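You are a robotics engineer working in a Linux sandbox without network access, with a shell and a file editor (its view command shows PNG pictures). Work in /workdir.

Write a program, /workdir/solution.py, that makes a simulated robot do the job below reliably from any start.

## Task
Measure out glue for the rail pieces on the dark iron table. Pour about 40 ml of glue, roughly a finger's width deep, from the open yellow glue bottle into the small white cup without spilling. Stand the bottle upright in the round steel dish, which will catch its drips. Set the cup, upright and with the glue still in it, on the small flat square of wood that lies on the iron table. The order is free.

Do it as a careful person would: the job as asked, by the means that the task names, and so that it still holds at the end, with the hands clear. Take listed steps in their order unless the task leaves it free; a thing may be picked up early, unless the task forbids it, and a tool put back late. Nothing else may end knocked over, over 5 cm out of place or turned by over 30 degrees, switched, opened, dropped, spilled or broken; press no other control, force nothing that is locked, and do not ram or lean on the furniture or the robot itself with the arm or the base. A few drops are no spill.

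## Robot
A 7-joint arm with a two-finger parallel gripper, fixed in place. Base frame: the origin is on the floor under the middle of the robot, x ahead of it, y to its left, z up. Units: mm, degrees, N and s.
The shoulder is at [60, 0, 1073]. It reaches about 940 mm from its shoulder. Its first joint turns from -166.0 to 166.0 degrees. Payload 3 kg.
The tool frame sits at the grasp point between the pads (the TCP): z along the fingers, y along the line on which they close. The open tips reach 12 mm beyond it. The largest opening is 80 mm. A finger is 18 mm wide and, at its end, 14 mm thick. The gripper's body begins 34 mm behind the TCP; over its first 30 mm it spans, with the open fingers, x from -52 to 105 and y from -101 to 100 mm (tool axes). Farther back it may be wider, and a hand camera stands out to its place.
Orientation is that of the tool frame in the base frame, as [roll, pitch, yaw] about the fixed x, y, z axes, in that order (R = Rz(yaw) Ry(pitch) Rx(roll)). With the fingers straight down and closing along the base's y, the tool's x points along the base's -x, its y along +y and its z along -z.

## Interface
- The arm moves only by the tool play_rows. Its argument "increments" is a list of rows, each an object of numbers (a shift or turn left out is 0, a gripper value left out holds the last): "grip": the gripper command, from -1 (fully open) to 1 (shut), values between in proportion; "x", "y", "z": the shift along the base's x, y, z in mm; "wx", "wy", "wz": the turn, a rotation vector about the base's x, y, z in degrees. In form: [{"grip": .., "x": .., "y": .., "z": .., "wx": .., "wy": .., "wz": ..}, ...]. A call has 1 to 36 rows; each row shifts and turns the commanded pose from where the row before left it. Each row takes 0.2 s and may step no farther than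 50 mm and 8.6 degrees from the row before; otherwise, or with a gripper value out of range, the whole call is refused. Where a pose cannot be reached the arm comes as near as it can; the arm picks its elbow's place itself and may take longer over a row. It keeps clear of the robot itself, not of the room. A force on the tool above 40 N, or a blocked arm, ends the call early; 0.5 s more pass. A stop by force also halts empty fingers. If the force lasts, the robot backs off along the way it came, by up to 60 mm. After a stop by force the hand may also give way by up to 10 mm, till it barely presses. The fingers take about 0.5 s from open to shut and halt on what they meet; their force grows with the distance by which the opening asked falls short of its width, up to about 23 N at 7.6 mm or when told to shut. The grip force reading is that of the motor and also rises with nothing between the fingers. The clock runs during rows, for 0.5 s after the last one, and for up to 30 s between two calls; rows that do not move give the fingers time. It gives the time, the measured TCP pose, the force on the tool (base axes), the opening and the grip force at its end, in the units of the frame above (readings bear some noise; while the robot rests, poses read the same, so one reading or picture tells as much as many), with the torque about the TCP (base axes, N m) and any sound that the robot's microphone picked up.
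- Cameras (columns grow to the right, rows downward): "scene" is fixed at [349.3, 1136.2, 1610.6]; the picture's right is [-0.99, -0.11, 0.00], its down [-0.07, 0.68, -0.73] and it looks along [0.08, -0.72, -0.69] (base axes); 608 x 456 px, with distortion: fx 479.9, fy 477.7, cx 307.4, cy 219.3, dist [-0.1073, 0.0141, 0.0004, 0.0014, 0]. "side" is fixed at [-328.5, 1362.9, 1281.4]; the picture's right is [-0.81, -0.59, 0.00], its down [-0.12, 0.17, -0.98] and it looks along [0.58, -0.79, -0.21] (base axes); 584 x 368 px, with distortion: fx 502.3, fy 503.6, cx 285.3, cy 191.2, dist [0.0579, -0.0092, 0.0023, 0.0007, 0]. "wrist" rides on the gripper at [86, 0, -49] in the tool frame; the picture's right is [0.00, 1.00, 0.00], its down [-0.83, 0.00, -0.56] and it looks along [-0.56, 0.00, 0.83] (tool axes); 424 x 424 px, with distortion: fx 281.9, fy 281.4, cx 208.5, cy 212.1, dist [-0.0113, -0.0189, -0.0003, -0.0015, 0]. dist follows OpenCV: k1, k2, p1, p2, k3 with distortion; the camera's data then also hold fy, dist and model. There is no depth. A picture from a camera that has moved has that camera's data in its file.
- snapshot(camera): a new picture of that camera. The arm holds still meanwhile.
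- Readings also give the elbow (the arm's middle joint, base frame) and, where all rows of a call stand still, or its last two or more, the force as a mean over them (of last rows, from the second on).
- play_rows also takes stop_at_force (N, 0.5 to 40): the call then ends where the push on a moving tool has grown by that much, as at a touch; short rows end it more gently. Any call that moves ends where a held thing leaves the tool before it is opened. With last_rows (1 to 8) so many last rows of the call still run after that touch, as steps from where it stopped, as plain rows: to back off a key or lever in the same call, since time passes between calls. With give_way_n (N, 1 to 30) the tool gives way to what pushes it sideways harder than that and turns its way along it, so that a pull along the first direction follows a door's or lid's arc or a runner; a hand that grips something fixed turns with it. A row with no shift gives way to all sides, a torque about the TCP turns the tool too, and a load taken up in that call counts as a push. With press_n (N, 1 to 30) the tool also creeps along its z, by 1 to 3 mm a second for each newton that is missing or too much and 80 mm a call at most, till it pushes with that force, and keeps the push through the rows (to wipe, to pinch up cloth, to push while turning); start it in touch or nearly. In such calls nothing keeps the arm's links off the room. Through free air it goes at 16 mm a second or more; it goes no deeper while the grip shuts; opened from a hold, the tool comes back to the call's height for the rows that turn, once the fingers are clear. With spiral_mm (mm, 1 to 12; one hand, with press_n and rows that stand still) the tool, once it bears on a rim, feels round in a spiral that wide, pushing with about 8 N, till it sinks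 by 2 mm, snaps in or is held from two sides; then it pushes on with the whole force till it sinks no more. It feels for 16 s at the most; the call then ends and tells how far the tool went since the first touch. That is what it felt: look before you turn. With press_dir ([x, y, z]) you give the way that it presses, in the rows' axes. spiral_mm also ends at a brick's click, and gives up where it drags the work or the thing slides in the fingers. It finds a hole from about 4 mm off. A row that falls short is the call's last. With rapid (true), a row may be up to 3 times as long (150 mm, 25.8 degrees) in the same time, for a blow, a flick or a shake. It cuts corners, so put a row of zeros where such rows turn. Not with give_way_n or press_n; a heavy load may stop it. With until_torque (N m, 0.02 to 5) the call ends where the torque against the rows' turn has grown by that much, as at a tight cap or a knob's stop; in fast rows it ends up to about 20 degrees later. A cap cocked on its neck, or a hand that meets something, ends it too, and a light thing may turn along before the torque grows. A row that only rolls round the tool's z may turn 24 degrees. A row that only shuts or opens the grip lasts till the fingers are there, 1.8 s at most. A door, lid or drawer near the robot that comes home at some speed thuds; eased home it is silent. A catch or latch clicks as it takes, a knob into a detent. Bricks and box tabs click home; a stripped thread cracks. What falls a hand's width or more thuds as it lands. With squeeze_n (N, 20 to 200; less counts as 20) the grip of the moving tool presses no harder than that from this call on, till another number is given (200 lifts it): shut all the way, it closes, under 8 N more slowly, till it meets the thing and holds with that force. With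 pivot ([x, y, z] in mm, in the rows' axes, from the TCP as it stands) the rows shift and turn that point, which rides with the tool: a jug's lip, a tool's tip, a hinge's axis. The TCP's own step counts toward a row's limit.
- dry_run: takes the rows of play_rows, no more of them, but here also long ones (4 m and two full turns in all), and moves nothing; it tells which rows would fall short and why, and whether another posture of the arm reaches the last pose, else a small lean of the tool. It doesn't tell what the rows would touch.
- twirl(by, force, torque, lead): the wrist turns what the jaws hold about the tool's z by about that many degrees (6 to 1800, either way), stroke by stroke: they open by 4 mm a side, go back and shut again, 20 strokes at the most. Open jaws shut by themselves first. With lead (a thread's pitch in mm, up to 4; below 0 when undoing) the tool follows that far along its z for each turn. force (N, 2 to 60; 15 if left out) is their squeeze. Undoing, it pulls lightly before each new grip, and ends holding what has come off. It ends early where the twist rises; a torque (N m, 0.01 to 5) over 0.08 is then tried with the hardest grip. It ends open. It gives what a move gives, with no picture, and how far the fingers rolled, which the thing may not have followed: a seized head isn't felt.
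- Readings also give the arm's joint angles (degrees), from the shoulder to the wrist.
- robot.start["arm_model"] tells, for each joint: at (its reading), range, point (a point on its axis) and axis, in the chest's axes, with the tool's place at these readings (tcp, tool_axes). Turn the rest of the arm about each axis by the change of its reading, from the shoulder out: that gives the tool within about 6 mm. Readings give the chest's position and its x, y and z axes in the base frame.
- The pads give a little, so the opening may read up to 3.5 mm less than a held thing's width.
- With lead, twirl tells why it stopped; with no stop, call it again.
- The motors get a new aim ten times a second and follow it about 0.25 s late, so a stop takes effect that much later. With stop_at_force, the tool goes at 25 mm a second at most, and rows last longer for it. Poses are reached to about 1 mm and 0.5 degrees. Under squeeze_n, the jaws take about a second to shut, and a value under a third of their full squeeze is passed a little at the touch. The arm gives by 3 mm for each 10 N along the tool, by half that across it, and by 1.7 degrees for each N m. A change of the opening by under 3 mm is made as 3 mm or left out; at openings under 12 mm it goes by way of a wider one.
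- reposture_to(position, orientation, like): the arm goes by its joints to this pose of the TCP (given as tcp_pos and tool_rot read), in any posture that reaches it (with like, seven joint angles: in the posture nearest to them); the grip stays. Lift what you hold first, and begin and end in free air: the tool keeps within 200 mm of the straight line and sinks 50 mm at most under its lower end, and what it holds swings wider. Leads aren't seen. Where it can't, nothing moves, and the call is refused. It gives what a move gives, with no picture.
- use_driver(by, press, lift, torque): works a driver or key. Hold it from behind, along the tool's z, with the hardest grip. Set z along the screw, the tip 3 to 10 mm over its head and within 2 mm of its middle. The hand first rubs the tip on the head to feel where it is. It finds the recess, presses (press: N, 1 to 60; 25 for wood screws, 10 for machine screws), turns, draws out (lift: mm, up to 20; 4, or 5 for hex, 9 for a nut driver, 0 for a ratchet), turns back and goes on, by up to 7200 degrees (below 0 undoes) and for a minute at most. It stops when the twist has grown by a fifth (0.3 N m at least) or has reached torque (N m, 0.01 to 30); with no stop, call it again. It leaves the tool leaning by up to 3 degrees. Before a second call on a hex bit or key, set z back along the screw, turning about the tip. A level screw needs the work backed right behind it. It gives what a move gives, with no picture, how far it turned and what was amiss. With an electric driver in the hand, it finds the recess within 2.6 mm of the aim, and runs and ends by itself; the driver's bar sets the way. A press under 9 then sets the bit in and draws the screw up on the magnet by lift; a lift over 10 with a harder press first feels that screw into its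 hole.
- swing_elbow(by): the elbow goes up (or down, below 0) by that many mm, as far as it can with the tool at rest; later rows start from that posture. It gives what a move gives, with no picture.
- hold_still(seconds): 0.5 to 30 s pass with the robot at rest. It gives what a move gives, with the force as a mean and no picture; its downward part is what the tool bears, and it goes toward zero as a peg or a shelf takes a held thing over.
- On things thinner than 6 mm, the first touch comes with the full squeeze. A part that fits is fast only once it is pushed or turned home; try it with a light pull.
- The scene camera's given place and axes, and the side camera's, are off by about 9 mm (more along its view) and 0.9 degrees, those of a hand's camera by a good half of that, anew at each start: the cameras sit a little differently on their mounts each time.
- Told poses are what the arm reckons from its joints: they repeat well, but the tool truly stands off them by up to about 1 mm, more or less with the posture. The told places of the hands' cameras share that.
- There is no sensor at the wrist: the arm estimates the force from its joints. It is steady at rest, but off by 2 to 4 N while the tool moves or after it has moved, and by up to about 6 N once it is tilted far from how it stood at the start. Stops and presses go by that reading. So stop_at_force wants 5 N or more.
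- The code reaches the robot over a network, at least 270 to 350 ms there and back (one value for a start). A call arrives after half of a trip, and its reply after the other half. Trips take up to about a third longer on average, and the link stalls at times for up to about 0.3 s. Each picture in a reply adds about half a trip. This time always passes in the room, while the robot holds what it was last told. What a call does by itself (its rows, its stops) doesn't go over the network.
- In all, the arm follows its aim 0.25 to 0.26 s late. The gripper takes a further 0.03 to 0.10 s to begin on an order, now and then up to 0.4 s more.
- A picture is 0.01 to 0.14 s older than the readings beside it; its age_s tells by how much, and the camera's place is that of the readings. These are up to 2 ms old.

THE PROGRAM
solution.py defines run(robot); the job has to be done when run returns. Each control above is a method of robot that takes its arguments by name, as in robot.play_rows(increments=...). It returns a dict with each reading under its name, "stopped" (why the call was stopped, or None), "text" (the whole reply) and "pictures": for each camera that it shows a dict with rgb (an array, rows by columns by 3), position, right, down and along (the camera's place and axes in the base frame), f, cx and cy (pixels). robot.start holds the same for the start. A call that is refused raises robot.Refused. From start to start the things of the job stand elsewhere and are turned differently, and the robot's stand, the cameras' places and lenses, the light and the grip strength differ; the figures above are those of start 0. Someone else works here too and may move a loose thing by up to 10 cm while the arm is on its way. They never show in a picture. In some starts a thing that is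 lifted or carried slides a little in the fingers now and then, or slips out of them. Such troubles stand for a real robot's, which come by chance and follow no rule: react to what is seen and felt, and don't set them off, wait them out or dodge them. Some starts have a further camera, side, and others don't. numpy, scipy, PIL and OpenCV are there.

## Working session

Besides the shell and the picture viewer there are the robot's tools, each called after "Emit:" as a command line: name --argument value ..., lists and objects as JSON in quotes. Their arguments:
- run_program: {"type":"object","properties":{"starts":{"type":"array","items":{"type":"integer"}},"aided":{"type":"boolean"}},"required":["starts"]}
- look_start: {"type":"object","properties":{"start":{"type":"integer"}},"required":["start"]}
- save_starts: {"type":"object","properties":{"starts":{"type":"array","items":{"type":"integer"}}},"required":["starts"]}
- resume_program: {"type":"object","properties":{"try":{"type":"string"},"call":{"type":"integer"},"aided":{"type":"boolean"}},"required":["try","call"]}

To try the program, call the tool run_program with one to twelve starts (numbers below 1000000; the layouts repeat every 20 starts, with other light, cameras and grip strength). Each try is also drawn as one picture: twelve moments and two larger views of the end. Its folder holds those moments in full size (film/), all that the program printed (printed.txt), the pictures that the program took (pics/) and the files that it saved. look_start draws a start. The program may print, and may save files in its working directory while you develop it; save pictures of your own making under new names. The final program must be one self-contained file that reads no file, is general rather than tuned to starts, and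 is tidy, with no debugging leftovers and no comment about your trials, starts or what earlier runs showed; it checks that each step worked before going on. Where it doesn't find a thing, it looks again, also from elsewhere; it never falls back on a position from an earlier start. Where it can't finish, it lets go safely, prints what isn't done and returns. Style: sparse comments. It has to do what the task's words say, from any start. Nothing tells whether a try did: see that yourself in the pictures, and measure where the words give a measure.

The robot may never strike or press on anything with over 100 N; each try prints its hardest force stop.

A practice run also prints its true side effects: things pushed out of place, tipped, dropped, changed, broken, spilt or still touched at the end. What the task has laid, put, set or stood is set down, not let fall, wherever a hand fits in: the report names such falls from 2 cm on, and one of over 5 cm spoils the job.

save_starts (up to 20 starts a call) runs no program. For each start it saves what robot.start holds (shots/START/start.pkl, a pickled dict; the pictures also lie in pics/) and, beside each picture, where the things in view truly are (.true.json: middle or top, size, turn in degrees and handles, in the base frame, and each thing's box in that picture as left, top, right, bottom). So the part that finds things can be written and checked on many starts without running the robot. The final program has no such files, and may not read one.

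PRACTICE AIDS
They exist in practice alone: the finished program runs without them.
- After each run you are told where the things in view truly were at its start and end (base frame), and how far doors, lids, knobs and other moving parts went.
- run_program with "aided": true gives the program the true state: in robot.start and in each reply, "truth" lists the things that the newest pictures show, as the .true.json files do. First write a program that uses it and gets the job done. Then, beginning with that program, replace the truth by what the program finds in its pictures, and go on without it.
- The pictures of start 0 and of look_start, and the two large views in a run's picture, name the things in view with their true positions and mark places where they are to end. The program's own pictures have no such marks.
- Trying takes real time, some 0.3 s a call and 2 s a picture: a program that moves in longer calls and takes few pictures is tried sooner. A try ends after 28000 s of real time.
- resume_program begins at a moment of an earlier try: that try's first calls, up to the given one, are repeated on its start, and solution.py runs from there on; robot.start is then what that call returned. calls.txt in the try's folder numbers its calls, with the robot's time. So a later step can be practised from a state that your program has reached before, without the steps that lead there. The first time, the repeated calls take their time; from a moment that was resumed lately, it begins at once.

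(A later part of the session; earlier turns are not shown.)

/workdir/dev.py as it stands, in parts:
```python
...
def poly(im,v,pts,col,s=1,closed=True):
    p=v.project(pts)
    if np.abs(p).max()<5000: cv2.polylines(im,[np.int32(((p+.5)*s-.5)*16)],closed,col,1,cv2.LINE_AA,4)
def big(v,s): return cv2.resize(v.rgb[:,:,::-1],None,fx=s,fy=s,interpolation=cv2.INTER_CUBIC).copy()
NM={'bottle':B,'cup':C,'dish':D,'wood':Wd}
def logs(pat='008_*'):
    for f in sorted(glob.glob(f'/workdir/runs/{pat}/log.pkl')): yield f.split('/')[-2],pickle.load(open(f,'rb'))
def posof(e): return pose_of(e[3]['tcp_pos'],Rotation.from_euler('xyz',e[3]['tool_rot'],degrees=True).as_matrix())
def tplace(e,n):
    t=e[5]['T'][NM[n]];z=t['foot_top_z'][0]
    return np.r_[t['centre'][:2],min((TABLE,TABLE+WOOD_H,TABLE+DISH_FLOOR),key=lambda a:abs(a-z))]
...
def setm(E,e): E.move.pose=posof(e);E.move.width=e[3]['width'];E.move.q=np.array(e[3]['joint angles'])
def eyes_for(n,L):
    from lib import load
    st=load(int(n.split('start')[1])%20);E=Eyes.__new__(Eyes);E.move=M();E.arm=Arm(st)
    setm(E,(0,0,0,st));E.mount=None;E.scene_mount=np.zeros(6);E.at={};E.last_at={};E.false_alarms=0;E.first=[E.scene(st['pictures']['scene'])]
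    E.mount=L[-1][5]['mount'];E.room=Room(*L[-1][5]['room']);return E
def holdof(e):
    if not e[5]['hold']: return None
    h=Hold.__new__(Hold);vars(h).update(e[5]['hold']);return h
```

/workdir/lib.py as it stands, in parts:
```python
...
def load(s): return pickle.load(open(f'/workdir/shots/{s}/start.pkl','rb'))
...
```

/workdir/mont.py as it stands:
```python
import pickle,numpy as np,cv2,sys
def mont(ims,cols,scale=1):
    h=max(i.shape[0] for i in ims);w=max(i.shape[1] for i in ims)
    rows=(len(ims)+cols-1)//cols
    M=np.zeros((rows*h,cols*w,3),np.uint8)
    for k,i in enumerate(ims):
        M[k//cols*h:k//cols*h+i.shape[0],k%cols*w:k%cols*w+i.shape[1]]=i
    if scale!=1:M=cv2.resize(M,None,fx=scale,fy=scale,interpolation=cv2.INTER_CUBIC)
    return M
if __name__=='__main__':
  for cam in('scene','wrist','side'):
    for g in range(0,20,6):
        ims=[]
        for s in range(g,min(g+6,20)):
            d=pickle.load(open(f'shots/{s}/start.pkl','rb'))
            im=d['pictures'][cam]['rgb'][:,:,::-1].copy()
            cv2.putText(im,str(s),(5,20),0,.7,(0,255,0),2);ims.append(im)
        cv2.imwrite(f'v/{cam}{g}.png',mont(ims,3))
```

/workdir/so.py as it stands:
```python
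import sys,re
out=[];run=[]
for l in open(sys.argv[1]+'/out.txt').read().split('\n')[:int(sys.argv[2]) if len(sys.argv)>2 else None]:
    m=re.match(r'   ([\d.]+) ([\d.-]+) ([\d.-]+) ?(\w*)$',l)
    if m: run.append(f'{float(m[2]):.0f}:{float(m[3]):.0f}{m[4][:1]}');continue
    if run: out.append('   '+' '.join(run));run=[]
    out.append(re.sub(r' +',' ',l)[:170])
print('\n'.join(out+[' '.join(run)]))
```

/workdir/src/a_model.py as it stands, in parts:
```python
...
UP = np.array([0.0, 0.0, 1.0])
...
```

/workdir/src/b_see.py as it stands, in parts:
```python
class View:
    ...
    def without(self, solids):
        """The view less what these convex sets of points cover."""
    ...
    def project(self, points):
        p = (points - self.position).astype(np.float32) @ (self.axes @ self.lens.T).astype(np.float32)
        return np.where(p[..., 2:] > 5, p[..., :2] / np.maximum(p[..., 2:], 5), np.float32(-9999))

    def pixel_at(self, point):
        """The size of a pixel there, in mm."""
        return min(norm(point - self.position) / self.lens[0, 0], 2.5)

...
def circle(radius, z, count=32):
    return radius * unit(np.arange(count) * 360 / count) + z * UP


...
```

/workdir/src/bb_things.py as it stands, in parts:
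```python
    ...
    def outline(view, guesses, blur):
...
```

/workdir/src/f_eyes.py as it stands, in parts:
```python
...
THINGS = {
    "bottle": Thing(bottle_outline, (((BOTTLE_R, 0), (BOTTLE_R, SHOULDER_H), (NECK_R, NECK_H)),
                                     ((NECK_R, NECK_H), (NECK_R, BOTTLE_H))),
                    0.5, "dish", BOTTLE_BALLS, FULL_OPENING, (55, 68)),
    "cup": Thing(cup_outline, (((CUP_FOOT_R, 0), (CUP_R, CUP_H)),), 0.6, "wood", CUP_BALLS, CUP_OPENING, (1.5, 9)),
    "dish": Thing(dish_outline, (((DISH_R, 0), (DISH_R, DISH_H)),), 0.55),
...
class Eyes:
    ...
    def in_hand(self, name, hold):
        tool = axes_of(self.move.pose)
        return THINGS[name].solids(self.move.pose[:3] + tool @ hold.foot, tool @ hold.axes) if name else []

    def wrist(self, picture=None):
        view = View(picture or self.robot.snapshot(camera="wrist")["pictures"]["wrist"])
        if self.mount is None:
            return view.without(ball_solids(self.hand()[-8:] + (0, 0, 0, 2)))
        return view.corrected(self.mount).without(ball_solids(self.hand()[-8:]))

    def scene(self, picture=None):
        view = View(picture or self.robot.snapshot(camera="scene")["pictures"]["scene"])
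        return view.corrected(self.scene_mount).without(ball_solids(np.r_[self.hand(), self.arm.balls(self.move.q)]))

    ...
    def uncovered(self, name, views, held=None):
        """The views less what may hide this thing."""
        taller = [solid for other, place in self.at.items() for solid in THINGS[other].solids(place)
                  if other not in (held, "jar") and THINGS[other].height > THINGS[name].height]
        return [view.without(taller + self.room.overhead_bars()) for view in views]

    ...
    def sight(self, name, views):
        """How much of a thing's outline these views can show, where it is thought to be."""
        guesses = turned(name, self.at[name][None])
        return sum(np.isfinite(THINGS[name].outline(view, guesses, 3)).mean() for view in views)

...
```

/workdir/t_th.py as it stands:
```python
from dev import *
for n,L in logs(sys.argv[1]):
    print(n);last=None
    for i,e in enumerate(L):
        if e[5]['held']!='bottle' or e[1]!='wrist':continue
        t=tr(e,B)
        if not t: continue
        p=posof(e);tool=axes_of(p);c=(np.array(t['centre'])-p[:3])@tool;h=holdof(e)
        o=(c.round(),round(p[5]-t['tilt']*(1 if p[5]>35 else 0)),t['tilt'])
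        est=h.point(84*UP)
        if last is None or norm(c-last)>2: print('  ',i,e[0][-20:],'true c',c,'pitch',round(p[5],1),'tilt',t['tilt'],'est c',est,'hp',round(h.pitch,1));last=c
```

Emit:
run_program --starts '[100,101,102,103,104,106,107,112,114,119]' --aided true

```text
start 100: the program ran to its end; ended at 218 s after 170 calls; force stops 0; side effects: none; picture: runs/011_start100/film.png
truly, at the start (base frame, mm): glue bottle middle [777.0, 374.0, 944.0], turned 29.0 degrees; glue cup middle [664.0, 372.0, 886.0], turned -178.0 degrees; steel parts dish middle [418.0, 681.0, 881.0], turned -164.0 degrees; rail offcut middle [506.0, 374.0, 870.0], turned 4.0 degrees
truly, at the end (base frame, mm): glue bottle middle [418.0, 682.0, 958.0], turned 76.0 degrees; glue cup middle [506.0, 378.0, 906.0], turned -173.0 degrees; steel parts dish middle [418.0, 681.0, 881.0], turned -164.0 degrees; rail offcut middle [506.0, 374.0, 870.0], turned 4.0 degrees; fence middle [699.0, 256.0, 891.0], slid to 0.0 (shut -920.0, open 570.0); red nozzle cover middle [670.0, 173.0, 907.0], turned 90.0 degrees; nozzle cap middle [670.0, 173.0, 886.0], turned 90.0 degrees; oil jar lid middle [685.0, 565.0, 865.0], turned 90.0 degrees; upper right bar clamp tail stop middle [882.0, 464.0, 986.0], slid to 0.0 (shut -337.0, open 180.0); upper right bar clamp pull pin middle [873.0, 464.0, 934.0], slid to -0.0 (shut 0.0, open 7.0); jar of finishing oil middle [780.0, 575.0, 903.0], turned 90.0 degrees; oil brush middle [745.0, 650.0, 868.0], turned 178.0 degrees; wax sponge middle [600.0, 730.0, 876.0]; middle bar clamp pull pin middle [873.0, 52.0, 964.0], slid to -0.0 (shut 0.0, open 7.0)
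truly, parts that move: upper right bar clamp tail stop slides from -337 (shut) to 180 (open) mm: 0 at the start, 0 to 0 on the way, 0 at the end; fence slides from -920 (shut) to 570 (open) mm: 0 at the start, 0 to 0 on the way, 0 at the end; upper right bar clamp pull pin slides from 0 (shut) to 7 (open) mm: -0 at the start, -0 to -0 on the way, -0 at the end; middle bar clamp pull pin slides from 0 (shut) to 7 (open) mm: -0 at the start, -0 to -0 on the way, -0 at the end; middle bar clamp tail stop slides from -337 (shut) to 180 (open) mm: 0 at the start, 0 to 0 on the way, 0 at the end; fence lock lever turns from 0 (shut) to 75 (open) degrees: -0 at the start, -0 to -0 on the way, -0 at the end
Done, with about 40 ml in the cup.

start 101: the program ran to its end; ended at 207 s after 162 calls; force stops 0; side effects: none; picture: runs/011_start101/film.png
truly, at the start (base frame, mm): glue bottle middle [764.0, -305.0, 944.0], turned -128.0 degrees; glue cup middle [660.0, -215.0, 886.0], turned 134.0 degrees; steel parts dish middle [701.0, 30.0, 881.0], turned 70.0 degrees; rail offcut middle [500.0, -29.0, 870.0], turned -88.0 degrees; red nozzle cover middle [561.0, -387.0, 907.0], turned 45.0 degrees; nozzle cap middle [561.0, -387.0, 886.0], turned 45.0 degrees
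truly, at the end (base frame, mm): glue bottle middle [704.0, 34.0, 958.0], turned -36.0 degrees; glue cup middle [499.0, -25.0, 906.0], turned 136.0 degrees; steel parts dish middle [701.0, 30.0, 881.0], turned 70.0 degrees; rail offcut middle [500.0, -29.0, 870.0], turned -88.0 degrees; fence middle [640.0, -348.0, 891.0], slid to 0.0 (shut -920.0, open 570.0); fence lock lever middle [285.0, 6.0, 777.0], turned to -0.0 degrees (shut 0.0, open 75.0); oil jar lid middle [849.0, -120.0, 865.0], turned 45.0 degrees
truly, parts that move: upper right bar clamp tail stop slides from -337 (shut) to 180 (open) mm: 0 at the start, 0 to 0 on the way, 0 at the end; upper right bar clamp pull pin slides from 0 (shut) to 7 (open) mm: -0 at the start, -0 to -0 on the way, -0 at the end; fence slides from -920 (shut) to 570 (open) mm: 0 at the start, 0 to 0 on the way, 0 at the end; middle bar clamp pull pin slides from 0 (shut) to 7 (open) mm: -0 at the start, -0 to -0 on the way, -0 at the end; fence lock lever turns from 0 (shut) to 75 (open) degrees: -0 at the start, -0 to -0 on the way, -0 at the end; middle bar clamp tail stop slides from -337 (shut) to 180 (open) mm: 0 at the start, 0 to 0 on the way, 0 at the end
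Done, with about 45 ml in the cup.

start 102: the program ran to its end; ended at 222 s after 160 calls; force stops 0; side effects: none; picture: runs/011_start102/film.png
truly, at the start (base frame, mm): glue bottle middle [848.0, 370.0, 944.0], turned -179.0 degrees; glue cup middle [635.0, 406.0, 886.0], turned -64.0 degrees; steel parts dish middle [542.0, 595.0, 881.0], turned 87.0 degrees; rail offcut middle [443.0, 421.0, 870.0], turned -101.0 degrees
truly, at the end (base frame, mm): glue bottle middle [542.0, 595.0, 958.0], turned -144.0 degrees; glue cup middle [440.0, 425.0, 906.0], turned -65.0 degrees; steel parts dish middle [542.0, 595.0, 881.0], turned 87.0 degrees; rail offcut middle [443.0, 421.0, 870.0], turned -101.0 degrees; oil jar lid middle [685.0, 565.0, 865.0], turned 90.0 degrees; wax sponge middle [600.0, 730.0, 876.0]; jar of finishing oil middle [780.0, 575.0, 903.0], turned 90.0 degrees; oil brush middle [745.0, 650.0, 868.0], turned 178.0 degrees; upper right bar clamp tail stop middle [882.0, 464.0, 986.0], slid to 0.0 (shut -337.0, open 180.0); upper right bar clamp pull pin middle [873.0, 464.0, 934.0], slid to -0.0 (shut 0.0, open 7.0)
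truly, parts that move: upper right bar clamp tail stop slides from -337 (shut) to 180 (open) mm: 0 at the start, 0 to 0 on the way, 0 at the end; fence slides from -920 (shut) to 570 (open) mm: 0 at the start, 0 to 0 on the way, 0 at the end; upper right bar clamp pull pin slides from 0 (shut) to 7 (open) mm: -0 at the start, -0 to -0 on the way, -0 at the end; middle bar clamp pull pin slides from 0 (shut) to 7 (open) mm: -0 at the start, -0 to -0 on the way, -0 at the end; fence lock lever turns from 0 (shut) to 75 (open) degrees: -0 at the start, -0 to -0 on the way, -0 at the end; middle bar clamp tail stop slides from -337 (shut) to 180 (open) mm: 0 at the start, 0 to 0 on the way, 0 at the end; right bar clamp pull pin slides from 0 (shut) to 7 (open) mm: -0 at the start, -0 to -0 on the way, -0 at the end; right bar clamp tail stop slides from -337 (shut) to 180 (open) mm: 0 at the start, 0 to 0 on the way, 0 at the end
Trying again: lost sight of the cup.
Giving up: lost sight of the cup.
Not done: the cup is not on the wood; the bottle is not in the dish.

start 103: the program ran to its end; ended at 229 s after 184 calls; force stops 0; side effects: none; picture: runs/011_start103/film.png
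truly, at the start (base frame, mm): glue bottle middle [787.0, -329.0, 944.0], turned 84.0 degrees; glue cup middle [700.0, -255.0, 886.0], turned 110.0 degrees; steel parts dish middle [699.0, 95.0, 881.0], turned 123.0 degrees; rail offcut middle [577.0, -112.0, 870.0], turned -144.0 degrees; red nozzle cover middle [561.0, -387.0, 907.0], turned 45.0 degrees; nozzle cap middle [561.0, -387.0, 886.0], turned 45.0 degrees; fence middle [640.0, -348.0, 891.0], slid to 0.0 (shut -920.0, open 570.0)
truly, at the end (base frame, mm): glue bottle middle [695.0, 103.0, 958.0], turned -147.0 degrees; glue cup middle [579.0, -113.0, 906.0], turned 112.0 degrees; steel parts dish middle [699.0, 95.0, 881.0], turned 123.0 degrees; rail offcut middle [577.0, -112.0, 870.0], turned -144.0 degrees; fence middle [640.0, -348.0, 891.0], slid to 0.0 (shut -920.0, open 570.0); oil jar lid middle [849.0, -120.0, 865.0], turned 45.0 degrees; upper right bar clamp pull pin middle [910.0, -325.0, 934.0], slid to -0.0 (shut 0.0, open 7.0); jar of finishing oil middle [923.0, -180.0, 903.0], turned 45.0 degrees; upper right bar clamp tail stop middle [917.0, -331.0, 986.0], slid to 0.0 (shut -337.0, open 180.0); oil brush middle [951.0, -103.0, 868.0], turned 133.0 degrees; middle bar clamp pull pin middle [619.0, -616.0, 964.0], slid to -0.0 (shut 0.0, open 7.0); fence lock lever middle [285.0, 6.0, 777.0], turned to -0.0 degrees (shut 0.0, open 75.0); wax sponge middle [905.0, 57.0, 876.0]; middle bar clamp tail stop middle [625.0, -622.0, 912.0], slid to 0.0 (shut -337.0, open 180.0)
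truly, parts that move: fence slides from -920 (shut) to 570 (open) mm: 0 at the start, 0 to 0 on the way, 0 at the end; upper right bar clamp tail stop slides from -337 (shut) to 180 (open) mm: 0 at the start, 0 to 0 on the way, 0 at the end; upper right bar clamp pull pin slides from 0 (shut) to 7 (open) mm: -0 at the start, -0 to -0 on the way, -0 at the end; middle bar clamp pull pin slides from 0 (shut) to 7 (open) mm: -0 at the start, -0 to -0 on the way, -0 at the end; middle bar clamp tail stop slides from -337 (shut) to 180 (open) mm: 0 at the start, 0 to 0 on the way, 0 at the end; fence lock lever turns from 0 (shut) to 75 (open) degrees: -0 at the start, -0 to -0 on the way, -0 at the end
Done, with about 41 ml in the cup.

start 104: the program ran to its end; ended at 262 s after 214 calls; force stops 0; side effects: none; picture: runs/011_start104/film.png
truly, at the start (base frame, mm): glue bottle middle [788.0, -363.0, 944.0], turned -114.0 degrees; glue cup middle [662.0, -197.0, 886.0], turned -62.0 degrees; steel parts dish middle [721.0, 104.0, 881.0], turned -52.0 degrees; rail offcut middle [542.0, 14.0, 870.0], turned 6.0 degrees; fence lock lever middle [285.0, 6.0, 777.0], turned to -0.0 degrees (shut 0.0, open 75.0); red nozzle cover middle [561.0, -387.0, 907.0], turned 45.0 degrees; nozzle cap middle [561.0, -387.0, 886.0], turned 45.0 degrees; fence middle [640.0, -348.0, 891.0], slid to 0.0 (shut -920.0, open 570.0)
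truly, at the end (base frame, mm): glue bottle middle [723.0, 102.0, 958.0], turned -39.0 degrees; glue cup middle [541.0, 13.0, 906.0], turned -60.0 degrees; steel parts dish middle [721.0, 104.0, 881.0], turned -52.0 degrees; rail offcut middle [542.0, 14.0, 870.0], turned 6.0 degrees; oil jar lid middle [849.0, -120.0, 865.0], turned 45.0 degrees; fence middle [640.0, -348.0, 891.0], slid to 0.0 (shut -920.0, open 570.0); wax sponge middle [905.0, 57.0, 876.0]; jar of finishing oil middle [923.0, -180.0, 903.0], turned 45.0 degrees; oil brush middle [951.0, -103.0, 868.0], turned 133.0 degrees; upper right bar clamp tail stop middle [917.0, -331.0, 986.0], slid to 0.0 (shut -337.0, open 180.0); upper right bar clamp pull pin middle [910.0, -325.0, 934.0], slid to -0.0 (shut 0.0, open 7.0); fence lock lever middle [285.0, 6.0, 777.0], turned to -0.0 degrees (shut 0.0, open 75.0)
truly, parts that move: fence lock lever turns from 0 (shut) to 75 (open) degrees: -0 at the start, -0 to -0 on the way, -0 at the end; fence slides from -920 (shut) to 570 (open) mm: 0 at the start, 0 to 0 on the way, 0 at the end; upper right bar clamp tail stop slides from -337 (shut) to 180 (open) mm: 0 at the start, 0 to 0 on the way, 0 at the end; upper right bar clamp pull pin slides from 0 (shut) to 7 (open) mm: -0 at the start, -0 to -0 on the way, -0 at the end; middle bar clamp pull pin slides from 0 (shut) to 7 (open) mm: -0 at the start, -0 to -0 on the way, -0 at the end; middle bar clamp tail stop slides from -337 (shut) to 180 (open) mm: 0 at the start, 0 to 0 on the way, 0 at the end
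Done, with about 42 ml in the cup.

start 106: the program ran to its end; ended at 201 s after 155 calls; force stops 0; side effects: none; picture: runs/011_start106/film.png
truly, at the start (base frame, mm): glue bottle middle [867.0, 372.0, 944.0], turned 154.0 degrees; glue cup middle [427.0, 498.0, 886.0], turned 74.0 degrees; steel parts dish middle [588.0, 550.0, 881.0], turned 90.0 degrees; rail offcut middle [472.0, 375.0, 870.0], turned 63.0 degrees
truly, at the end (base frame, mm): glue bottle middle [587.0, 549.0, 958.0], turned -147.0 degrees; glue cup middle [469.0, 378.0, 906.0], turned 76.0 degrees; steel parts dish middle [588.0, 550.0, 881.0], turned 90.0 degrees; rail offcut middle [472.0, 375.0, 870.0], turned 63.0 degrees; oil jar lid middle [735.0, 565.0, 865.0], turned 90.0 degrees; wax sponge middle [650.0, 730.0, 876.0]; jar of finishing oil middle [830.0, 575.0, 903.0], turned 90.0 degrees; upper right bar clamp tail stop middle [932.0, 464.0, 986.0], slid to 0.0 (shut -337.0, open 180.0); oil brush middle [795.0, 650.0, 868.0], turned 178.0 degrees; upper right bar clamp pull pin middle [923.0, 464.0, 934.0], slid to -0.0 (shut 0.0, open 7.0); fence middle [749.0, 256.0, 891.0], slid to 0.0 (shut -920.0, open 570.0)
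truly, parts that move: upper right bar clamp tail stop slides from -337 (shut) to 180 (open) mm: 0 at the start, 0 to 0 on the way, 0 at the end; fence slides from -920 (shut) to 570 (open) mm: 0 at the start, 0 to 0 on the way, 0 at the end; upper right bar clamp pull pin slides from 0 (shut) to 7 (open) mm: -0 at the start, -0 to -0 on the way, -0 at the end; middle bar clamp pull pin slides from 0 (shut) to 7 (open) mm: -0 at the start, -0 to -0 on the way, -0 at the end; fence lock lever turns from 0 (shut) to 75 (open) degrees: -0 at the start, -0 to -0 on the way, -0 at the end; middle bar clamp tail stop slides from -337 (shut) to 180 (open) mm: 0 at the start, 0 to 0 on the way, 0 at the end
Trying again: lost sight of the cup.
Giving up: lost sight of the cup.
Not done: the cup is not on the wood; the bottle is not in the dish.

start 107: the program ran to its end; ended at 209 s after 158 calls; force stops 0; side effects: none; picture: runs/011_start107/film.png
truly, at the start (base frame, mm): glue bottle middle [811.0, 163.0, 944.0], turned 122.0 degrees; glue cup middle [717.0, 370.0, 886.0], turned 94.0 degrees; steel parts dish middle [551.0, 468.0, 881.0], turned -97.0 degrees; rail offcut middle [406.0, 570.0, 870.0], turned -9.0 degrees; red nozzle cover middle [720.0, 173.0, 907.0], turned 90.0 degrees; nozzle cap middle [720.0, 173.0, 886.0], turned 90.0 degrees; fence middle [749.0, 256.0, 891.0], slid to 0.0 (shut -920.0, open 570.0)
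truly, at the end (base frame, mm): glue bottle middle [550.0, 471.0, 958.0], turned -136.0 degrees; glue cup middle [406.0, 573.0, 906.0], turned 98.0 degrees; steel parts dish middle [551.0, 468.0, 881.0], turned -97.0 degrees; rail offcut middle [406.0, 570.0, 870.0], turned -9.0 degrees; wax sponge middle [650.0, 730.0, 876.0]; oil jar lid middle [735.0, 565.0, 865.0], turned 90.0 degrees; fence lock lever middle [247.0, 256.0, 777.0], turned to -0.0 degrees (shut 0.0, open 75.0); oil brush middle [795.0, 650.0, 868.0], turned 178.0 degrees; fence middle [749.0, 256.0, 891.0], slid to 0.0 (shut -920.0, open 570.0)
truly, parts that move: fence slides from -920 (shut) to 570 (open) mm: 0 at the start, 0 to 0 on the way, 0 at the end; upper right bar clamp tail stop slides from -337 (shut) to 180 (open) mm: 0 at the start, 0 to 0 on the way, 0 at the end; upper right bar clamp pull pin slides from 0 (shut) to 7 (open) mm: -0 at the start, -0 to -0 on the way, -0 at the end; middle bar clamp pull pin slides from 0 (shut) to 7 (open) mm: -0 at the start, -0 to -0 on the way, -0 at the end; middle bar clamp tail stop slides from -337 (shut) to 180 (open) mm: 0 at the start, 0 to 0 on the way, 0 at the end; fence lock lever turns from 0 (shut) to 75 (open) degrees: -0 at the start, -0 to -0 on the way, -0 at the end
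Done, with about 42 ml in the cup.

start 112: the program ran to its end; ended at 324 s after 229 calls; force stops 0; side effects: none; picture: runs/011_start112/film.png
truly, at the start (base frame, mm): glue bottle middle [572.0, 414.0, 944.0], turned 16.0 degrees; glue cup middle [687.0, 419.0, 886.0], turned -107.0 degrees; steel parts dish middle [434.0, 580.0, 881.0], turned 117.0 degrees; rail offcut middle [447.0, 385.0, 870.0], turned -5.0 degrees; fence lock lever middle [197.0, 256.0, 777.0], turned to -0.0 degrees (shut 0.0, open 75.0)
truly, at the end (base frame, mm): glue bottle middle [435.0, 579.0, 958.0], turned 19.0 degrees; glue cup middle [447.0, 388.0, 906.0], turned -89.0 degrees; steel parts dish middle [434.0, 580.0, 881.0], turned 117.0 degrees; rail offcut middle [447.0, 385.0, 870.0], turned -5.0 degrees; fence middle [699.0, 256.0, 891.0], slid to 0.0 (shut -920.0, open 570.0); oil jar lid middle [685.0, 565.0, 865.0], turned 90.0 degrees; jar of finishing oil middle [780.0, 575.0, 903.0], turned 90.0 degrees; fence lock lever middle [197.0, 256.0, 777.0], turned to -0.0 degrees (shut 0.0, open 75.0); upper right bar clamp pull pin middle [873.0, 464.0, 934.0], slid to -0.0 (shut 0.0, open 7.0); upper right bar clamp tail stop middle [882.0, 464.0, 986.0], slid to 0.0 (shut -337.0, open 180.0); oil brush middle [745.0, 650.0, 868.0], turned 178.0 degrees; wax sponge middle [600.0, 730.0, 876.0]
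truly, parts that move: fence lock lever turns from 0 (shut) to 75 (open) degrees: -0 at the start, -0 to -0 on the way, -0 at the end; upper right bar clamp tail stop slides from -337 (shut) to 180 (open) mm: 0 at the start, 0 to 0 on the way, 0 at the end; fence slides from -920 (shut) to 570 (open) mm: 0 at the start, 0 to 0 on the way, 0 at the end; upper right bar clamp pull pin slides from 0 (shut) to 7 (open) mm: -0 at the start, -0 to -0 on the way, -0 at the end; middle bar clamp pull pin slides from 0 (shut) to 7 (open) mm: -0 at the start, -0 to -0 on the way, -0 at the end; middle bar clamp tail stop slides from -337 (shut) to 180 (open) mm: 0 at the start, 0 to 0 on the way, 0 at the end
Trying again: a move fell short.
Trying again: a move fell short.
Trying again: a move fell short.
Done, with about 42 ml in the cup.

start 114: the program ran to its end; ended at 255 s after 193 calls; force stops 0; side effects: none; picture: runs/011_start114/film.png
truly, at the start (base frame, mm): glue bottle middle [764.0, 154.0, 944.0], turned 124.0 degrees; glue cup middle [677.0, 434.0, 886.0], turned 21.0 degrees; steel parts dish middle [500.0, 570.0, 881.0], turned 90.0 degrees; rail offcut middle [501.0, 369.0, 870.0], turned 15.0 degrees; red nozzle cover middle [670.0, 173.0, 907.0], turned 90.0 degrees; fence middle [699.0, 256.0, 891.0], slid to 0.0 (shut -920.0, open 570.0)
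truly, at the end (base frame, mm): glue bottle middle [496.0, 581.0, 958.0], turned -139.0 degrees; glue cup middle [500.0, 370.0, 906.0], turned 49.0 degrees; steel parts dish middle [500.0, 570.0, 881.0], turned 90.0 degrees; rail offcut middle [501.0, 369.0, 870.0], turned 15.0 degrees; fence middle [699.0, 256.0, 891.0], slid to 0.0 (shut -920.0, open 570.0); oil jar lid middle [685.0, 565.0, 865.0], turned 90.0 degrees; upper right bar clamp pull pin middle [873.0, 464.0, 934.0], slid to -0.0 (shut 0.0, open 7.0); upper right bar clamp tail stop middle [882.0, 464.0, 986.0], slid to 0.0 (shut -337.0, open 180.0); jar of finishing oil middle [780.0, 575.0, 903.0], turned 90.0 degrees; middle bar clamp pull pin middle [873.0, 52.0, 964.0], slid to -0.0 (shut 0.0, open 7.0); fence lock lever middle [197.0, 256.0, 777.0], turned to -0.0 degrees (shut 0.0, open 75.0); middle bar clamp tail stop middle [882.0, 52.0, 912.0], slid to 0.0 (shut -337.0, open 180.0); oil brush middle [745.0, 650.0, 868.0], turned 178.0 degrees
truly, parts that move: fence slides from -920 (shut) to 570 (open) mm: 0 at the start, 0 to 0 on the way, 0 at the end; upper right bar clamp tail stop slides from -337 (shut) to 180 (open) mm: 0 at the start, 0 to 0 on the way, 0 at the end; upper right bar clamp pull pin slides from 0 (shut) to 7 (open) mm: -0 at the start, -0 to -0 on the way, -0 at the end; middle bar clamp pull pin slides from 0 (shut) to 7 (open) mm: -0 at the start, -0 to -0 on the way, -0 at the end; middle bar clamp tail stop slides from -337 (shut) to 180 (open) mm: 0 at the start, 0 to 0 on the way, 0 at the end; fence lock lever turns from 0 (shut) to 75 (open) degrees: -0 at the start, -0 to -0 on the way, -0 at the end
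Trying again: a move was stopped: stopped in row 6: the held thing left the tool; the commanded poseDone, with about 38 ml in the cup.

start 119: the program ran to its end; ended at 206 s after 162 calls; force stops 0; side effects: none; picture: runs/011_start119/film.png
truly, at the start (base frame, mm): glue bottle middle [799.0, -357.0, 944.0], turned -39.0 degrees; glue cup middle [685.0, -200.0, 886.0], turned 73.0 degrees; steel parts dish middle [696.0, 68.0, 881.0], turned -149.0 degrees; rail offcut middle [489.0, -30.0, 870.0], turned -60.0 degrees; red nozzle cover middle [560.0, -387.0, 907.0], turned 45.0 degrees; nozzle cap middle [560.0, -387.0, 886.0], turned 45.0 degrees
truly, at the end (base frame, mm): glue bottle middle [698.0, 74.0, 958.0], turned 32.0 degrees; glue cup middle [490.0, -26.0, 906.0], turned 75.0 degrees; steel parts dish middle [696.0, 68.0, 881.0], turned -149.0 degrees; rail offcut middle [489.0, -30.0, 870.0], turned -60.0 degrees; red nozzle cover middle [560.0, -387.0, 907.0], turned 45.0 degrees; fence middle [640.0, -348.0, 891.0], slid to 0.0 (shut -920.0, open 570.0); nozzle cap middle [560.0, -387.0, 886.0], turned 45.0 degrees; fence lock lever middle [285.0, 6.0, 777.0], turned to -0.0 degrees (shut 0.0, open 75.0); oil jar lid middle [849.0, -120.0, 865.0], turned 45.0 degrees
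truly, parts that move: upper right bar clamp tail stop slides from -337 (shut) to 180 (open) mm: 0 at the start, 0 to 0 on the way, 0 at the end; fence slides from -920 (shut) to 570 (open) mm: 0 at the start, 0 to 0 on the way, 0 at the end; upper right bar clamp pull pin slides from 0 (shut) to 7 (open) mm: -0 at the start, -0 to -0 on the way, -0 at the end; middle bar clamp pull pin slides from 0 (shut) to 7 (open) mm: -0 at the start, -0 to -0 on the way, -0 at the end; fence lock lever turns from 0 (shut) to 75 (open) degrees: -0 at the start, -0 to -0 on the way, -0 at the end; middle bar clamp tail stop slides from -337 (shut) to 180 (open) mm: 0 at the start, 0 to 0 on the way, 0 at the end
Done, with about 48 ml in the cup.
```

```bash
cd /workdir; python so.py runs/011_start102 | cut -c1-200 | tail -22; python so.py runs/011_start106 | cut -c1-200 | tail -14
```

```text
186.5 put bottle [ 525. 386. 1066. 156. 0. 16.] 62.2 27.6
186.5 hover dish [ 525. 386. 1066. 156. 0. 16.] 62.2 27.6
191.2 set_down dish [ 541. 591. 1035. 96. 0. 16.] 62.2 27.5
 rev {} d[-1. -1. 0.] w[-1. -1. 0.]
Trying again: lost sight of the cup.
193.2 put_aside [ 541. 591. 1035. 96. 0. 16.] 62.2 27.5
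193.2 hover dish [ 541. 591. 1035. 96. 0. 16.] 62.2 27.5
196.8 set_down dish [ 541. 592. 1035. 96. 0. 16.] 62.2 27.5
 rev {} d[-1. -1. 0.] w[-1. -1. 0.]
Giving up: lost sight of the cup.
198.8 leave [ 541. 592. 1035. 96. 0. 16.] 62.2 27.7
198.8 put_aside [ 541. 592. 1035. 96. 0. 16.] 62.2 27.7
198.8 hover dish [ 541. 592. 1035. 96. 0. 16.] 62.2 27.7
202.4 set_down dish [ 541. 592. 1035. 96. 0. 16.] 62.2 27.9
 rev {} d[-1. -1. 0.] w[-1. -1. 0.]
204.4 set_back [ 541. 592. 1035. 96. 0. 16.] 62.2 27.2
 stop 212.2 stopped in row 28: the force on the tool changed by as much [541.8, 591.7, 985.3] 62.2 [0.7, -0.9, -0.1]
 stop 213.9 stopped in row 4: the force on the tool changed by as much a [541.4, 592.0, 984.8] 62.2 [1.2, -1.0, -0.3]
 stop 215.8 stopped in row 5: the force on the tool changed by as much a [541.1, 591.7, 984.4] 62.2 [2.2, -1.6, 0.0]
Not done: the cup is not on the wood; the bottle is not in the dish.


 rev {} d[1. 1. 0.] w[1. 2. 0.]
Giving up: lost sight of the cup.
178.8 leave [ 588. 549. 1041. 96. -0. 15.] 62.4 22.6
178.8 put_aside [ 588. 549. 1041. 96. -0. 15.] 62.4 22.6
178.8 hover dish [ 588. 549. 1041. 96. -0. 15.] 62.4 22.6
182.3 set_down dish [ 588. 549. 1041. 96. -0. 15.] 62.4 22.4
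 rev {} d[1. 1. 0.] w[1. 2. 0.]
184.0 set_back [ 588. 549. 1041. 96. -0. 15.] 62.4 22.3
 stop 191.4 stopped in row 27: the force on the tool changed by as much [587.6, 549.1, 991.4] 62.4 [-8.5, -1.1, -4.2]
 stop 193.0 stopped in row 4: the force on the tool changed by as much a [588.0, 548.7, 991.2] 62.4 [-8.7, -0.7, -1.9]
 stop 194.9 stopped in row 6: the force on the tool changed by as much a [588.1, 548.3, 991.2] 62.4 [-8.3, -1.2, -1.8]
Not done: the cup is not on the wood; the bottle is not in the dish.
```

```bash
cd /workdir; cat > t_c.py <<'E'
from dev import *
ims=[]
for spec in sys.argv[2:]:
  run,ids=spec.split(':');k=sys.argv[1]
  for n,L in logs(run):
    E=eyes_for(n,L)
    S=[i for i,e in enumerate(L) if e[1]=='scene']
    for j in map(int,ids.split(',')):
      for i in (S[j]-1,S[j]):
        e=L[i];setm(E,e);E.scene_mount=e[5]['sm'];v=E.wrist(e[2]) if e[1]=='wrist' else E.scene(e[2]);t=tplace(e,k);g=np.r_[t,0][None]
        held=e[5]['held'];E.at={q:tplace(e,q) for q in NM}
        v=E.uncovered(k,[v.without(E.in_hand(held,holdof(e)))],held)[0]
        v.rgb=np.where(v.seen[...,None],v.rgb,(v.rgb*.6).astype(np.uint8))
        s=1.0 if e[1]=='wrist' else 4
        im=big(v,s);ev=THINGS[k].outline(v,g,max(2,2*v.pixel_at(t)))[0]
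        poly(im,v,t+circle(THINGS[k].radius,THINGS[k].height),(0,0,255),s)
        if e[1]=='scene':
            c=np.int32(v.project(t[None]+30*UP)[0]*s);im=cv2.copyMakeBorder(im,300,300,300,300,0)[c[1]+88:c[1]+512,c[0]+88:c[0]+512]
        print(n,i,e[0],np.nanmean(ev).round(2) if np.isfinite(ev).any() else None,np.isfinite(ev).mean().round(2),E.sight(k,[v]).round(2))
        ims.append(cv2.resize(im,(424,424)))
cv2.imwrite('v/a.png',mont(ims,4,1))
E
python t_c.py cup 011_start102:-3 011_start106:-3
```

```text
011_start102 70 put/set_down/settled None 0.0 0.0
011_start102 71 put/set_down/settled -0.07 0.93 0.93
011_start106 68 put/set_down/settled None 0.0 0.0
011_start106 69 put/set_down/settled 0.16 1.0 1.0
```

View /workdir/v/a.png

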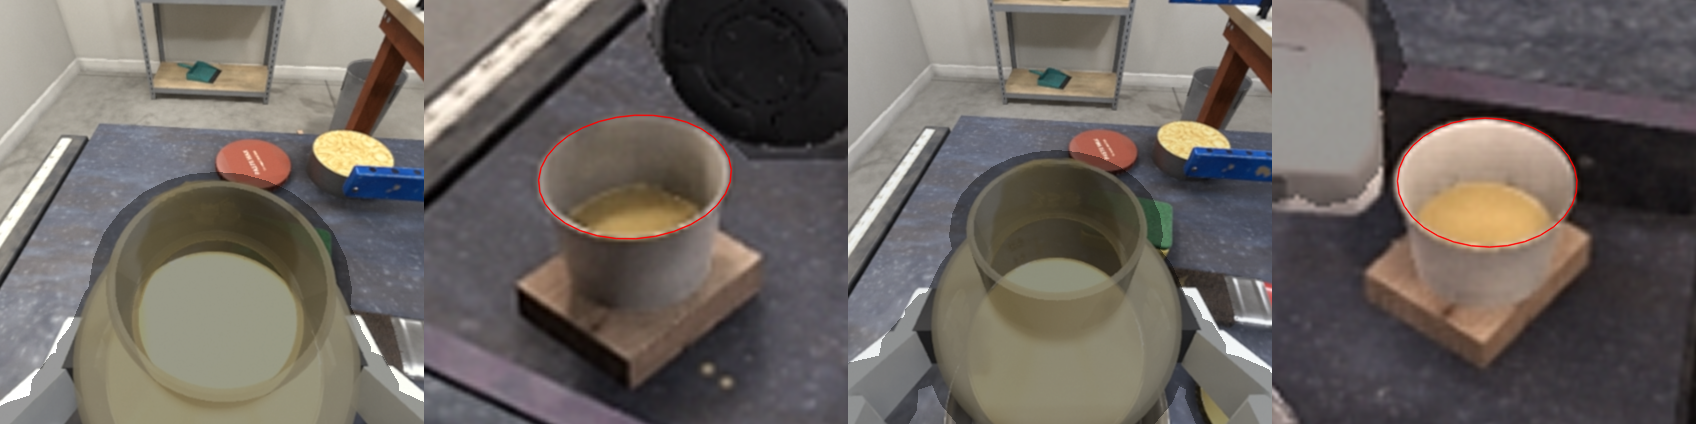

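```bash
cd /workdir; python so.py runs/011_start112 | cut -c1-170 | grep -v '^ rev {}' | head -48
```

```text
 seek 5 b[1. 1. 0.] c[1. 1. 0.] d[1. 1. 0.] w[2. 1. 0.] True
23.5 put cup [ 601. 232. 1222. -110. -0. 68.] 80.0 0.1
23.5 take cup [ 601. 232. 1222. -110. -0. 68.] 80.0 0.1
   96:1 82:1 68:1 55:1 41:1 43:1
51.9 hover wood [658. 402. 914. 112. -8. 70.] 4.7 22.1
Trying again: there is no clear way for the cup to the wood.
51.9 put_aside [658. 402. 914. 112. -8. 70.] 4.7 22.1
51.9 hover [658. 402. 914. 112. -8. 70.] 4.7 22.1
59.7 set_down [655. 407. 953. 112. -8. 70.] 4.7 22.1
 stop 67.1 stopped in row 19: the force on the tool changed by as much [655.3, 406.1, 902.5] 4.8 [1.9, 3.6, 2.2]
70.8 put bottle [654. 390. 970. 112. -9. 70.] 39.8 0.1
70.8 take bottle [654. 390. 970. 112. -9. 70.] 39.8 0.1
 rev {'b': 3} b[ 0. -2. 0.] c[ 0. -1. 0.] d[1. 1. 0.] w[2. 1. 0.]
   139:1 130:1 119:1 110:1 100:1 100:1
 hold [-96.7 0.3 27.1] 14.1
96.6 hover dish [571. 413. 973. -45. 0. 14.] 62.7 21.2
103.5 set_down dish [ 433. 582. 1025. -45. 0. 14.] 62.7 21.8
 stop 114.1 stopped in row 19: the force on the tool changed by as much [433.8, 582.2, 974.2] 62.7 [-0.9, -1.1, -2.7]
 rev {'b': 1} b[ 0. -2. 0.] c[ 0. -1. 0.] d[1. 1. 0.] w[2. 1. 0.]
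119.5 put cup [ 414. 602. 1066. -45. 0. 14.] 79.7 0.0
119.5 take cup [ 414. 602. 1066. -45. 0. 14.] 79.7 0.0
   96:1 82:1 68:1 56:1 41:1 42:1
146.5 hover wood [653. 411. 914. 104. -8. 70.] 3.8 22.3
151.7 set_down wood [416. 370. 972. 116. -9. 70.] 3.8 22.4
 stop 161.3 stopped in row 19: the force on the tool changed by as much [416.7, 370.4, 921.6] 3.9 [2.7, 1.9, 3.2]
166.3 pour [417. 354. 990. 116. -9. 70.] 39.8 0.1
166.3 take bottle [417. 354. 990. 116. -9. 70.] 39.8 0.1
 rev {'b': 6, 'c': 9} b[-3. 3. 0.] c[-4. 4. 0.] d[1. 1. 0.] w[2. 1. 0.]
   154:1 143:1 138:1
Trying again: a move fell short.
179.8 pour [460. 557. 995. 135. 0. 14.] 79.8 0.0
179.8 take bottle [460. 557. 995. 135. 0. 14.] 79.8 0.0
Trying again: a move fell short.
183.4 pour [ 515. 500. 1236. 134. 0. 14.] 79.8 0.1
183.4 take bottle [ 515. 500. 1236. 134. 0. 14.] 79.8 0.1
Trying again: a move fell short.
185.9 pour [ 570. 443. 1262. 134. 0. 14.] 79.8 0.2
185.9 take bottle [ 570. 443. 1262. 134. 0. 14.] 79.8 0.2
Trying again: a move fell short.
187.6 pour [ 583. 428. 1273. 133. 0. 14.] 79.8 0.0
187.6 take bottle [ 583. 428. 1273. 133. 0. 14.] 79.8 0.0
Trying again: a move fell short.
189.5 pour [ 597. 413. 1284. 133. 0. 14.] 79.8 0.1
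189.5 take bottle [ 597. 413. 1284. 133. 0. 14.] 79.8 0.1
 rev {'b': 1} b[-2. 4. 0.] c[-4. 4. 0.] d[1. 1. 0.] w[2. 1. 0.]
   153:1 143:1 133:1 124:1 115:1 115:1
 hold [-97.6 1.3 25.8] 13.8
   50:-1
```

```bash
cd /workdir; python so.py runs/011_start114 | cut -c1-330 | grep -v '^ rev {}' | head -48; for s in 101 119 100 103 104 107 102 106; do python so.py runs/011_start$s | grep -A3 trickle | grep '^   [0-9]' | cut -c1-330; done
```

```text
 seek 5 b[-1. -1. 0.] c[-1. 0. 0.] d[-0. 1. 0.] w[-0. 0. 0.] True
23.1 put cup [ 601. 238. 1224. -109. -0. 68.] 80.1 0.1
23.1 take cup [ 601. 238. 1224. -109. -0. 68.] 80.1 0.1
   92:1 80:1 67:1 54:1 42:1 43:1
48.7 hover wood [642. 435. 916. 88. -9. 55.] 5.0 29.7
53.4 set_down wood [468. 355. 974. 112. -9. 55.] 5.0 30.1
 stop 63.0 stopped in row 19: the force on the tool changed by as much [467.9, 355.7, 922.5] 5.0 [-2.4, -1.6, 2.0]
68.0 pour [472. 330. 985. 112. -9. 55.] 40.0 0.0
68.0 take bottle [472. 330. 985. 112. -9. 55.] 40.0 0.0
 rev {'b': 2} b[ 1. -0. 0.] c[ 1. -1. 0.] d[-0. 1. 0.] w[-0. 0. 0.]
   138:1 129:1 119:1 110:1 99:1 100:1
 hold [-95.9 0.2 27.4] 14.1
 stop 92.4 stopped in row 6: the held thing left the tool; the commande [761.7, 152.0, 1047.7] 32.5 [-0.3, 3.0, 0.5]
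Trying again: a move was stopped: stopped in row 6: the held thing left the tool; the commanded pose is now the measured one.
 seek 2 c[ 1. -1. 0.] d[-0. 1. 0.] w[-0. 0. 0.] b[ 5. -4. 0.] True
107.8 pour [ 516. 378. 1208. -165. -0. 80.] 80.1 0.1
107.8 take bottle [ 516. 378. 1208. -165. -0. 80.] 80.1 0.1
 rev {'b': 6} c[ 1. -1. 0.] d[-0. 1. 0.] w[-0. 0. 0.] b[-1. -2. 0.]
   138:1 127:1 118:1 108:1 98:1 99:1
 hold [-95.3 -0.8 25.2] 13.9
   50:-1
149.9 trickle [ 551. 318. 1041. 132. -0. 64.] 61.9 29.5
   50:-1 52:-1 53:-1
 hold [-97.7 -0. 30.2] 16.4
   54:0 54:0 55:0
 hold [-98.2 0.2 36.7] 18.9
   56:0 56:0 57:0 58:0 60:0 62:0 63:0 64:0 66:0 68:0 69:0 70:1 71:6 72:10 72:12 72:15 72:17 73:18 73:18 74:18 75:18 75:19 76:19 77:19 78:19 78:33 78:33 78:38 68:37 68:36 68:37
225.1 put bottle [ 565. 301. 1058. 132. 0. 19.] 61.3 28.1
225.1 hover dish [ 565. 301. 1058. 132. 0. 19.] 61.3 28.1
230.6 set_down dish [ 504. 569. 1027. 120. 0. 19.] 61.0 27.3
 stop 240.1 stopped in row 16: the force on the tool changed by as much [503.1, 569.7, 981.5] 61.0 [-2.7, -0.4, -2.2]
 rev {'b': 16} c[-0. -0. 0.] d[-0. 1. 0.] w[-0. 0. 0.] b[-3. 4. 0.]
245.2 inspect bottle [ 517. 546. 1075. 120. 0. 19.] 80.1 0.0
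248.5 inspect cup [ 554. 480. 1138. 120. -0. 34.] 80.1 0.1
 rev {'c': 1} c[0. 1. 0.] d[-0. 1. 0.] w[-0. 0. 0.] b[-3. 4. 0.]
   0:38 0:39 0:39
Done, with about 38 ml in the cup.


   50:0 52:0 53:0 54:0 56:0 58:0 59:0 60:0 62:0 64:0 65:0 66:0 68:0 70:0 71:0 72:0 74:0
   76:0 76:0 78:0 79:0 81:7 81:15 81:19 81:19 81:25 81:30 81:32 81:34 82:33 83:37 84:41 74:45 74:44 74:44
   50:0 52:0 53:0 54:0 56:0 58:0 59:0 60:0 62:0 64:0 65:0 66:0 68:0 70:0 71:0 72:0 74:0 76:0 77:3 78:8 78:9 78:16 78:17 78:17 79:17 80:18 80:25 81:30 81:31 81:33
   82:33 83:40 73:46 73:46 73:46
   50:0 52:0 53:0 54:0 56:0 58:0 59:0 60:0 62:0 64:0 65:0 66:0 68:0 70:0 71:0 72:0 74:0 76:0 77:0 78:0 80:0 82:0 83:3 84:10 84:15 84:18 84:18 84:19 85:23 86:27 86:33 86:35 86:39 76:40 76:40 76:40
   50:0 52:0
   53:0 54:0 55:0 57:0 58:0 60:0 61:0 63:0 64:0 66:0 67:0 69:0 70:0 72:0 73:0 75:0 76:1 78:3 78:10 78:16 78:18 78:19 79:21 80:19 80:24 81:24 82:33 82:38 72:40 72:39 72:39
   50:0 52:0 53:0 54:0 56:0 58:0 59:0 60:0 62:0 64:0 65:0 66:0 68:0 70:0 71:0 72:0 74:2 75:7 75:12 75:16 75:18 75:19 76:18 77:18 78:26 78:28 78:33 78:40 68:37 68:36 68:36 68:36
   71:38 72:40 62:36 62:37 62:36 62:37
   65:38 66:38 66:38 67:38 68:38 68:38 69:38 70:38 70:38 71:38 72:38 73:38 73:39 74:38 75:38 75:40 65:38 65:38 65:38
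   50:-1 52:-1 53:-1 54:0 56:0 58:0 59:0 60:0 62:0 64:0 65:0 66:0 68:0 70:0 71:0 72:0 74:0 76:0 77:0 78:0 80:4 81:14 81:18 81:20 81:22 81:26 82:28 83:32 83:33 84:39 74:43 74:44 74:44
   50:0 49:0 50:0 52:0 54:0 55:0 56:0 58:0 60:0 61:0 62:0 64:0 66:0 67:0 68:0 70:1 72:4 72:10 72:13 72:19 72:19 72:20 73:20 74:19 74:20 75:28 76:28 76:33 76:34 76:35 77:40 67:38 67:38 67:39
   50:-1 52:0 53:0 54:0 56:0 58:0 59:0 60:0 62:0 64:0 65:0 66:0 68:0 70:0 71:0 72:0 74:1 75:7 75:11 75:14 75:14 76:19 77:18 78:18 78:20 79:24 80:33 80:35 80:40 70:45 70:44 70:44
```

```bash
cd /workdir; python - <<'E'
from dev import *
from lib import load
for n,L in logs('011_start112'):
    print(np.array(load(12)['arm_model']['range']).T)
    for i,e in enumerate(L):
        if 160<e[3]['time_s']<215 and e[1]=='wrist': print(i,e[0],e[3]['time_s'],posof(e),np.array(e[3]['joint angles']))
E
grep -n "" runs/011_start112/calls.txt | awk 'NR>105 && NR<130' | cut -c1-250; python t_th.py 011_start114; python t_th.py '011_start1[01][19]'
```

```text
[[-164.  -99. -164.    6. -164.  -33. -209.]
 [ 164.   99.  164.  174.  164.  179.  119.]]
44 put/set_down 161.3 [416.7 370.4 921.6 116.2  -8.9  70.2] [107.1  10.4 -61.5 139.5  53.9  30.9  63.3]
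46 put/settled 166.3 [417.2 354.2 989.7 116.2  -8.9  70.2] [101.5 -11.5 -59.7 143.3  14.2  29.7  91.8]
48 pour/take/settled 171.3 [ 492.1  523.5 1023.1  135.2    0.1   14.2] [ 163.8  -69.5 -105.5   92.7   12.5   62.    80. ]
50 pour/take/close_in 174.1 [ 478.5  539.  1013.7  135.1    0.1   14.2] [ 163.7  -76.5 -101.    93.8    3.4   58.6   85. ]
51 pour/take/close_in 176.1 [ 467.1  550.4 1003.4  135.2    0.1   14.2] [163.8 -84.3 -96.9  94.6  -7.   56.7  90.6]
52 pour/take/close_in 178.0 [460.7 556.1 998.  135.1   0.1  14.2] [163.8 -94.4 -91.   94.5 -20.9  57.7  98.4]
53 pour/take/settled 198.1 [ 483.5  522.2 1023.4  129.5   -0.1   14.2] [ 61.   37.  -34.4  95.3  90.3  98.9  50.7]
55 pour/take/close_in 200.9 [ 474.1  536.4 1013.1  129.6   -0.1   14.2] [ 63.1  38.4 -35.   95.1  92.   98.1  50.4]
56 pour/take/close_in 202.9 [ 464.4  547.8 1003.4  129.6   -0.1   14.2] [ 63.9  38.8 -34.1  95.6  92.8  96.6  49.8]
57 pour/take/close_in 204.9 [454.2 560.3 993.3 129.6  -0.1  14.2] [ 64.7  39.5 -33.   95.6  93.6  95.   49.4]
58 pour/take/close_in 206.9 [444.5 572.3 984.1 129.5  -0.1  14.2] [ 65.4  40.1 -32.   95.6  94.5  93.5  49. ]
59 pour/take/close_in 208.9 [435.4 583.2 974.6 129.7  -0.1  14.2] [ 66.   40.9 -30.9  95.4  95.3  92.2  48.7]
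60 pour/take/close_in 211.2 [435.5 583.4 974.7 129.7  -0.2  13.8] [ 65.7  41.  -30.7  95.3  95.6  92.4  48.5]
61 pour/take/check_hold 213.4 [435.7 583.7 986.3 129.6  -0.1  14.1] [ 65.9  39.7 -30.8  95.4  94.8  92.1  49.5]
106:106 171.7 s snapshot
107:107 172.2 s snapshot
108:108 174.1 s play_rows
109:109 174.4 s snapshot
110:110 176.1 s play_rows
111:111 176.5 s snapshot
112:112 178.0 s play_rows
113:113 178.3 s snapshot
114:114 179.8 s play_rows
115:115 183.4 s play_rows
116:116 185.9 s play_rows
117:117 187.6 s play_rows
118:118 189.5 s play_rows
119:119 190.9 s play_rows
120:120 195.8 s reposture_to
121:121 198.1 s play_rows
122:122 198.4 s snapshot
123:123 199.0 s snapshot
124:124 200.9 s play_rows
125:125 201.2 s snapshot
126:126 202.9 s play_rows
127:127 203.2 s snapshot
128:128 204.9 s play_rows
129:129 205.3 s snapshot
011_start114
   30 pour/take/check_hold true c [-14.9   0.1   6. ] pitch 14.2 tilt 0 est c [-14.4  -0.    6.9] hp 14.1
   50 trickle/gauge/gauge true c [-13.1   0.3   6.9] pitch 66.6 tilt 52 est c [-13.8  -0.9   5. ] hp 13.9
   51 trickle/gauge/gauge true c [-16.8  -0.5   9.8] pitch 68.2 tilt 50 est c [-13.8  -0.9   5. ] hp 13.9
   54 trickle/gauge/gauge true c [-18.5  -0.4  11.1] pitch 72.7 tilt 53 est c [-17.1  -0.1   6.5] hp 16.4
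   63 trickle/gauge/gauge true c [-17.9   0.5  13.9] pitch 86.1 tilt 63 est c [-18.8   0.1   9.5] hp 18.9
011_start101
   30 pour/take/check_hold true c [-25.   -0.2   9. ] pitch 13.8 tilt 0 est c [-25.1   0.2   9.5] hp 13.9
   39 trickle/gauge/gauge true c [-23.7   0.9  10.4] pitch 69.8 tilt 55 est c [-25.1   0.2   9.5] hp 13.9
011_start119
   30 pour/take/check_hold true c [-25.3  -0.4  11.4] pitch 13.8 tilt 1 est c [-25.7  -0.9  10.7] hp 13.9
   31 our/carry/check_hold true c [-30.3  -0.3  11.1] pitch 13.7 tilt 1 est c [-23.7  -1.1   8.8] hp 13.9
   70 put/carry/check_hold true c [-34.2   0.4  14.9] pitch 13.4 tilt 4 est c [-28.9  -1.1  10.7] hp 13.9
```

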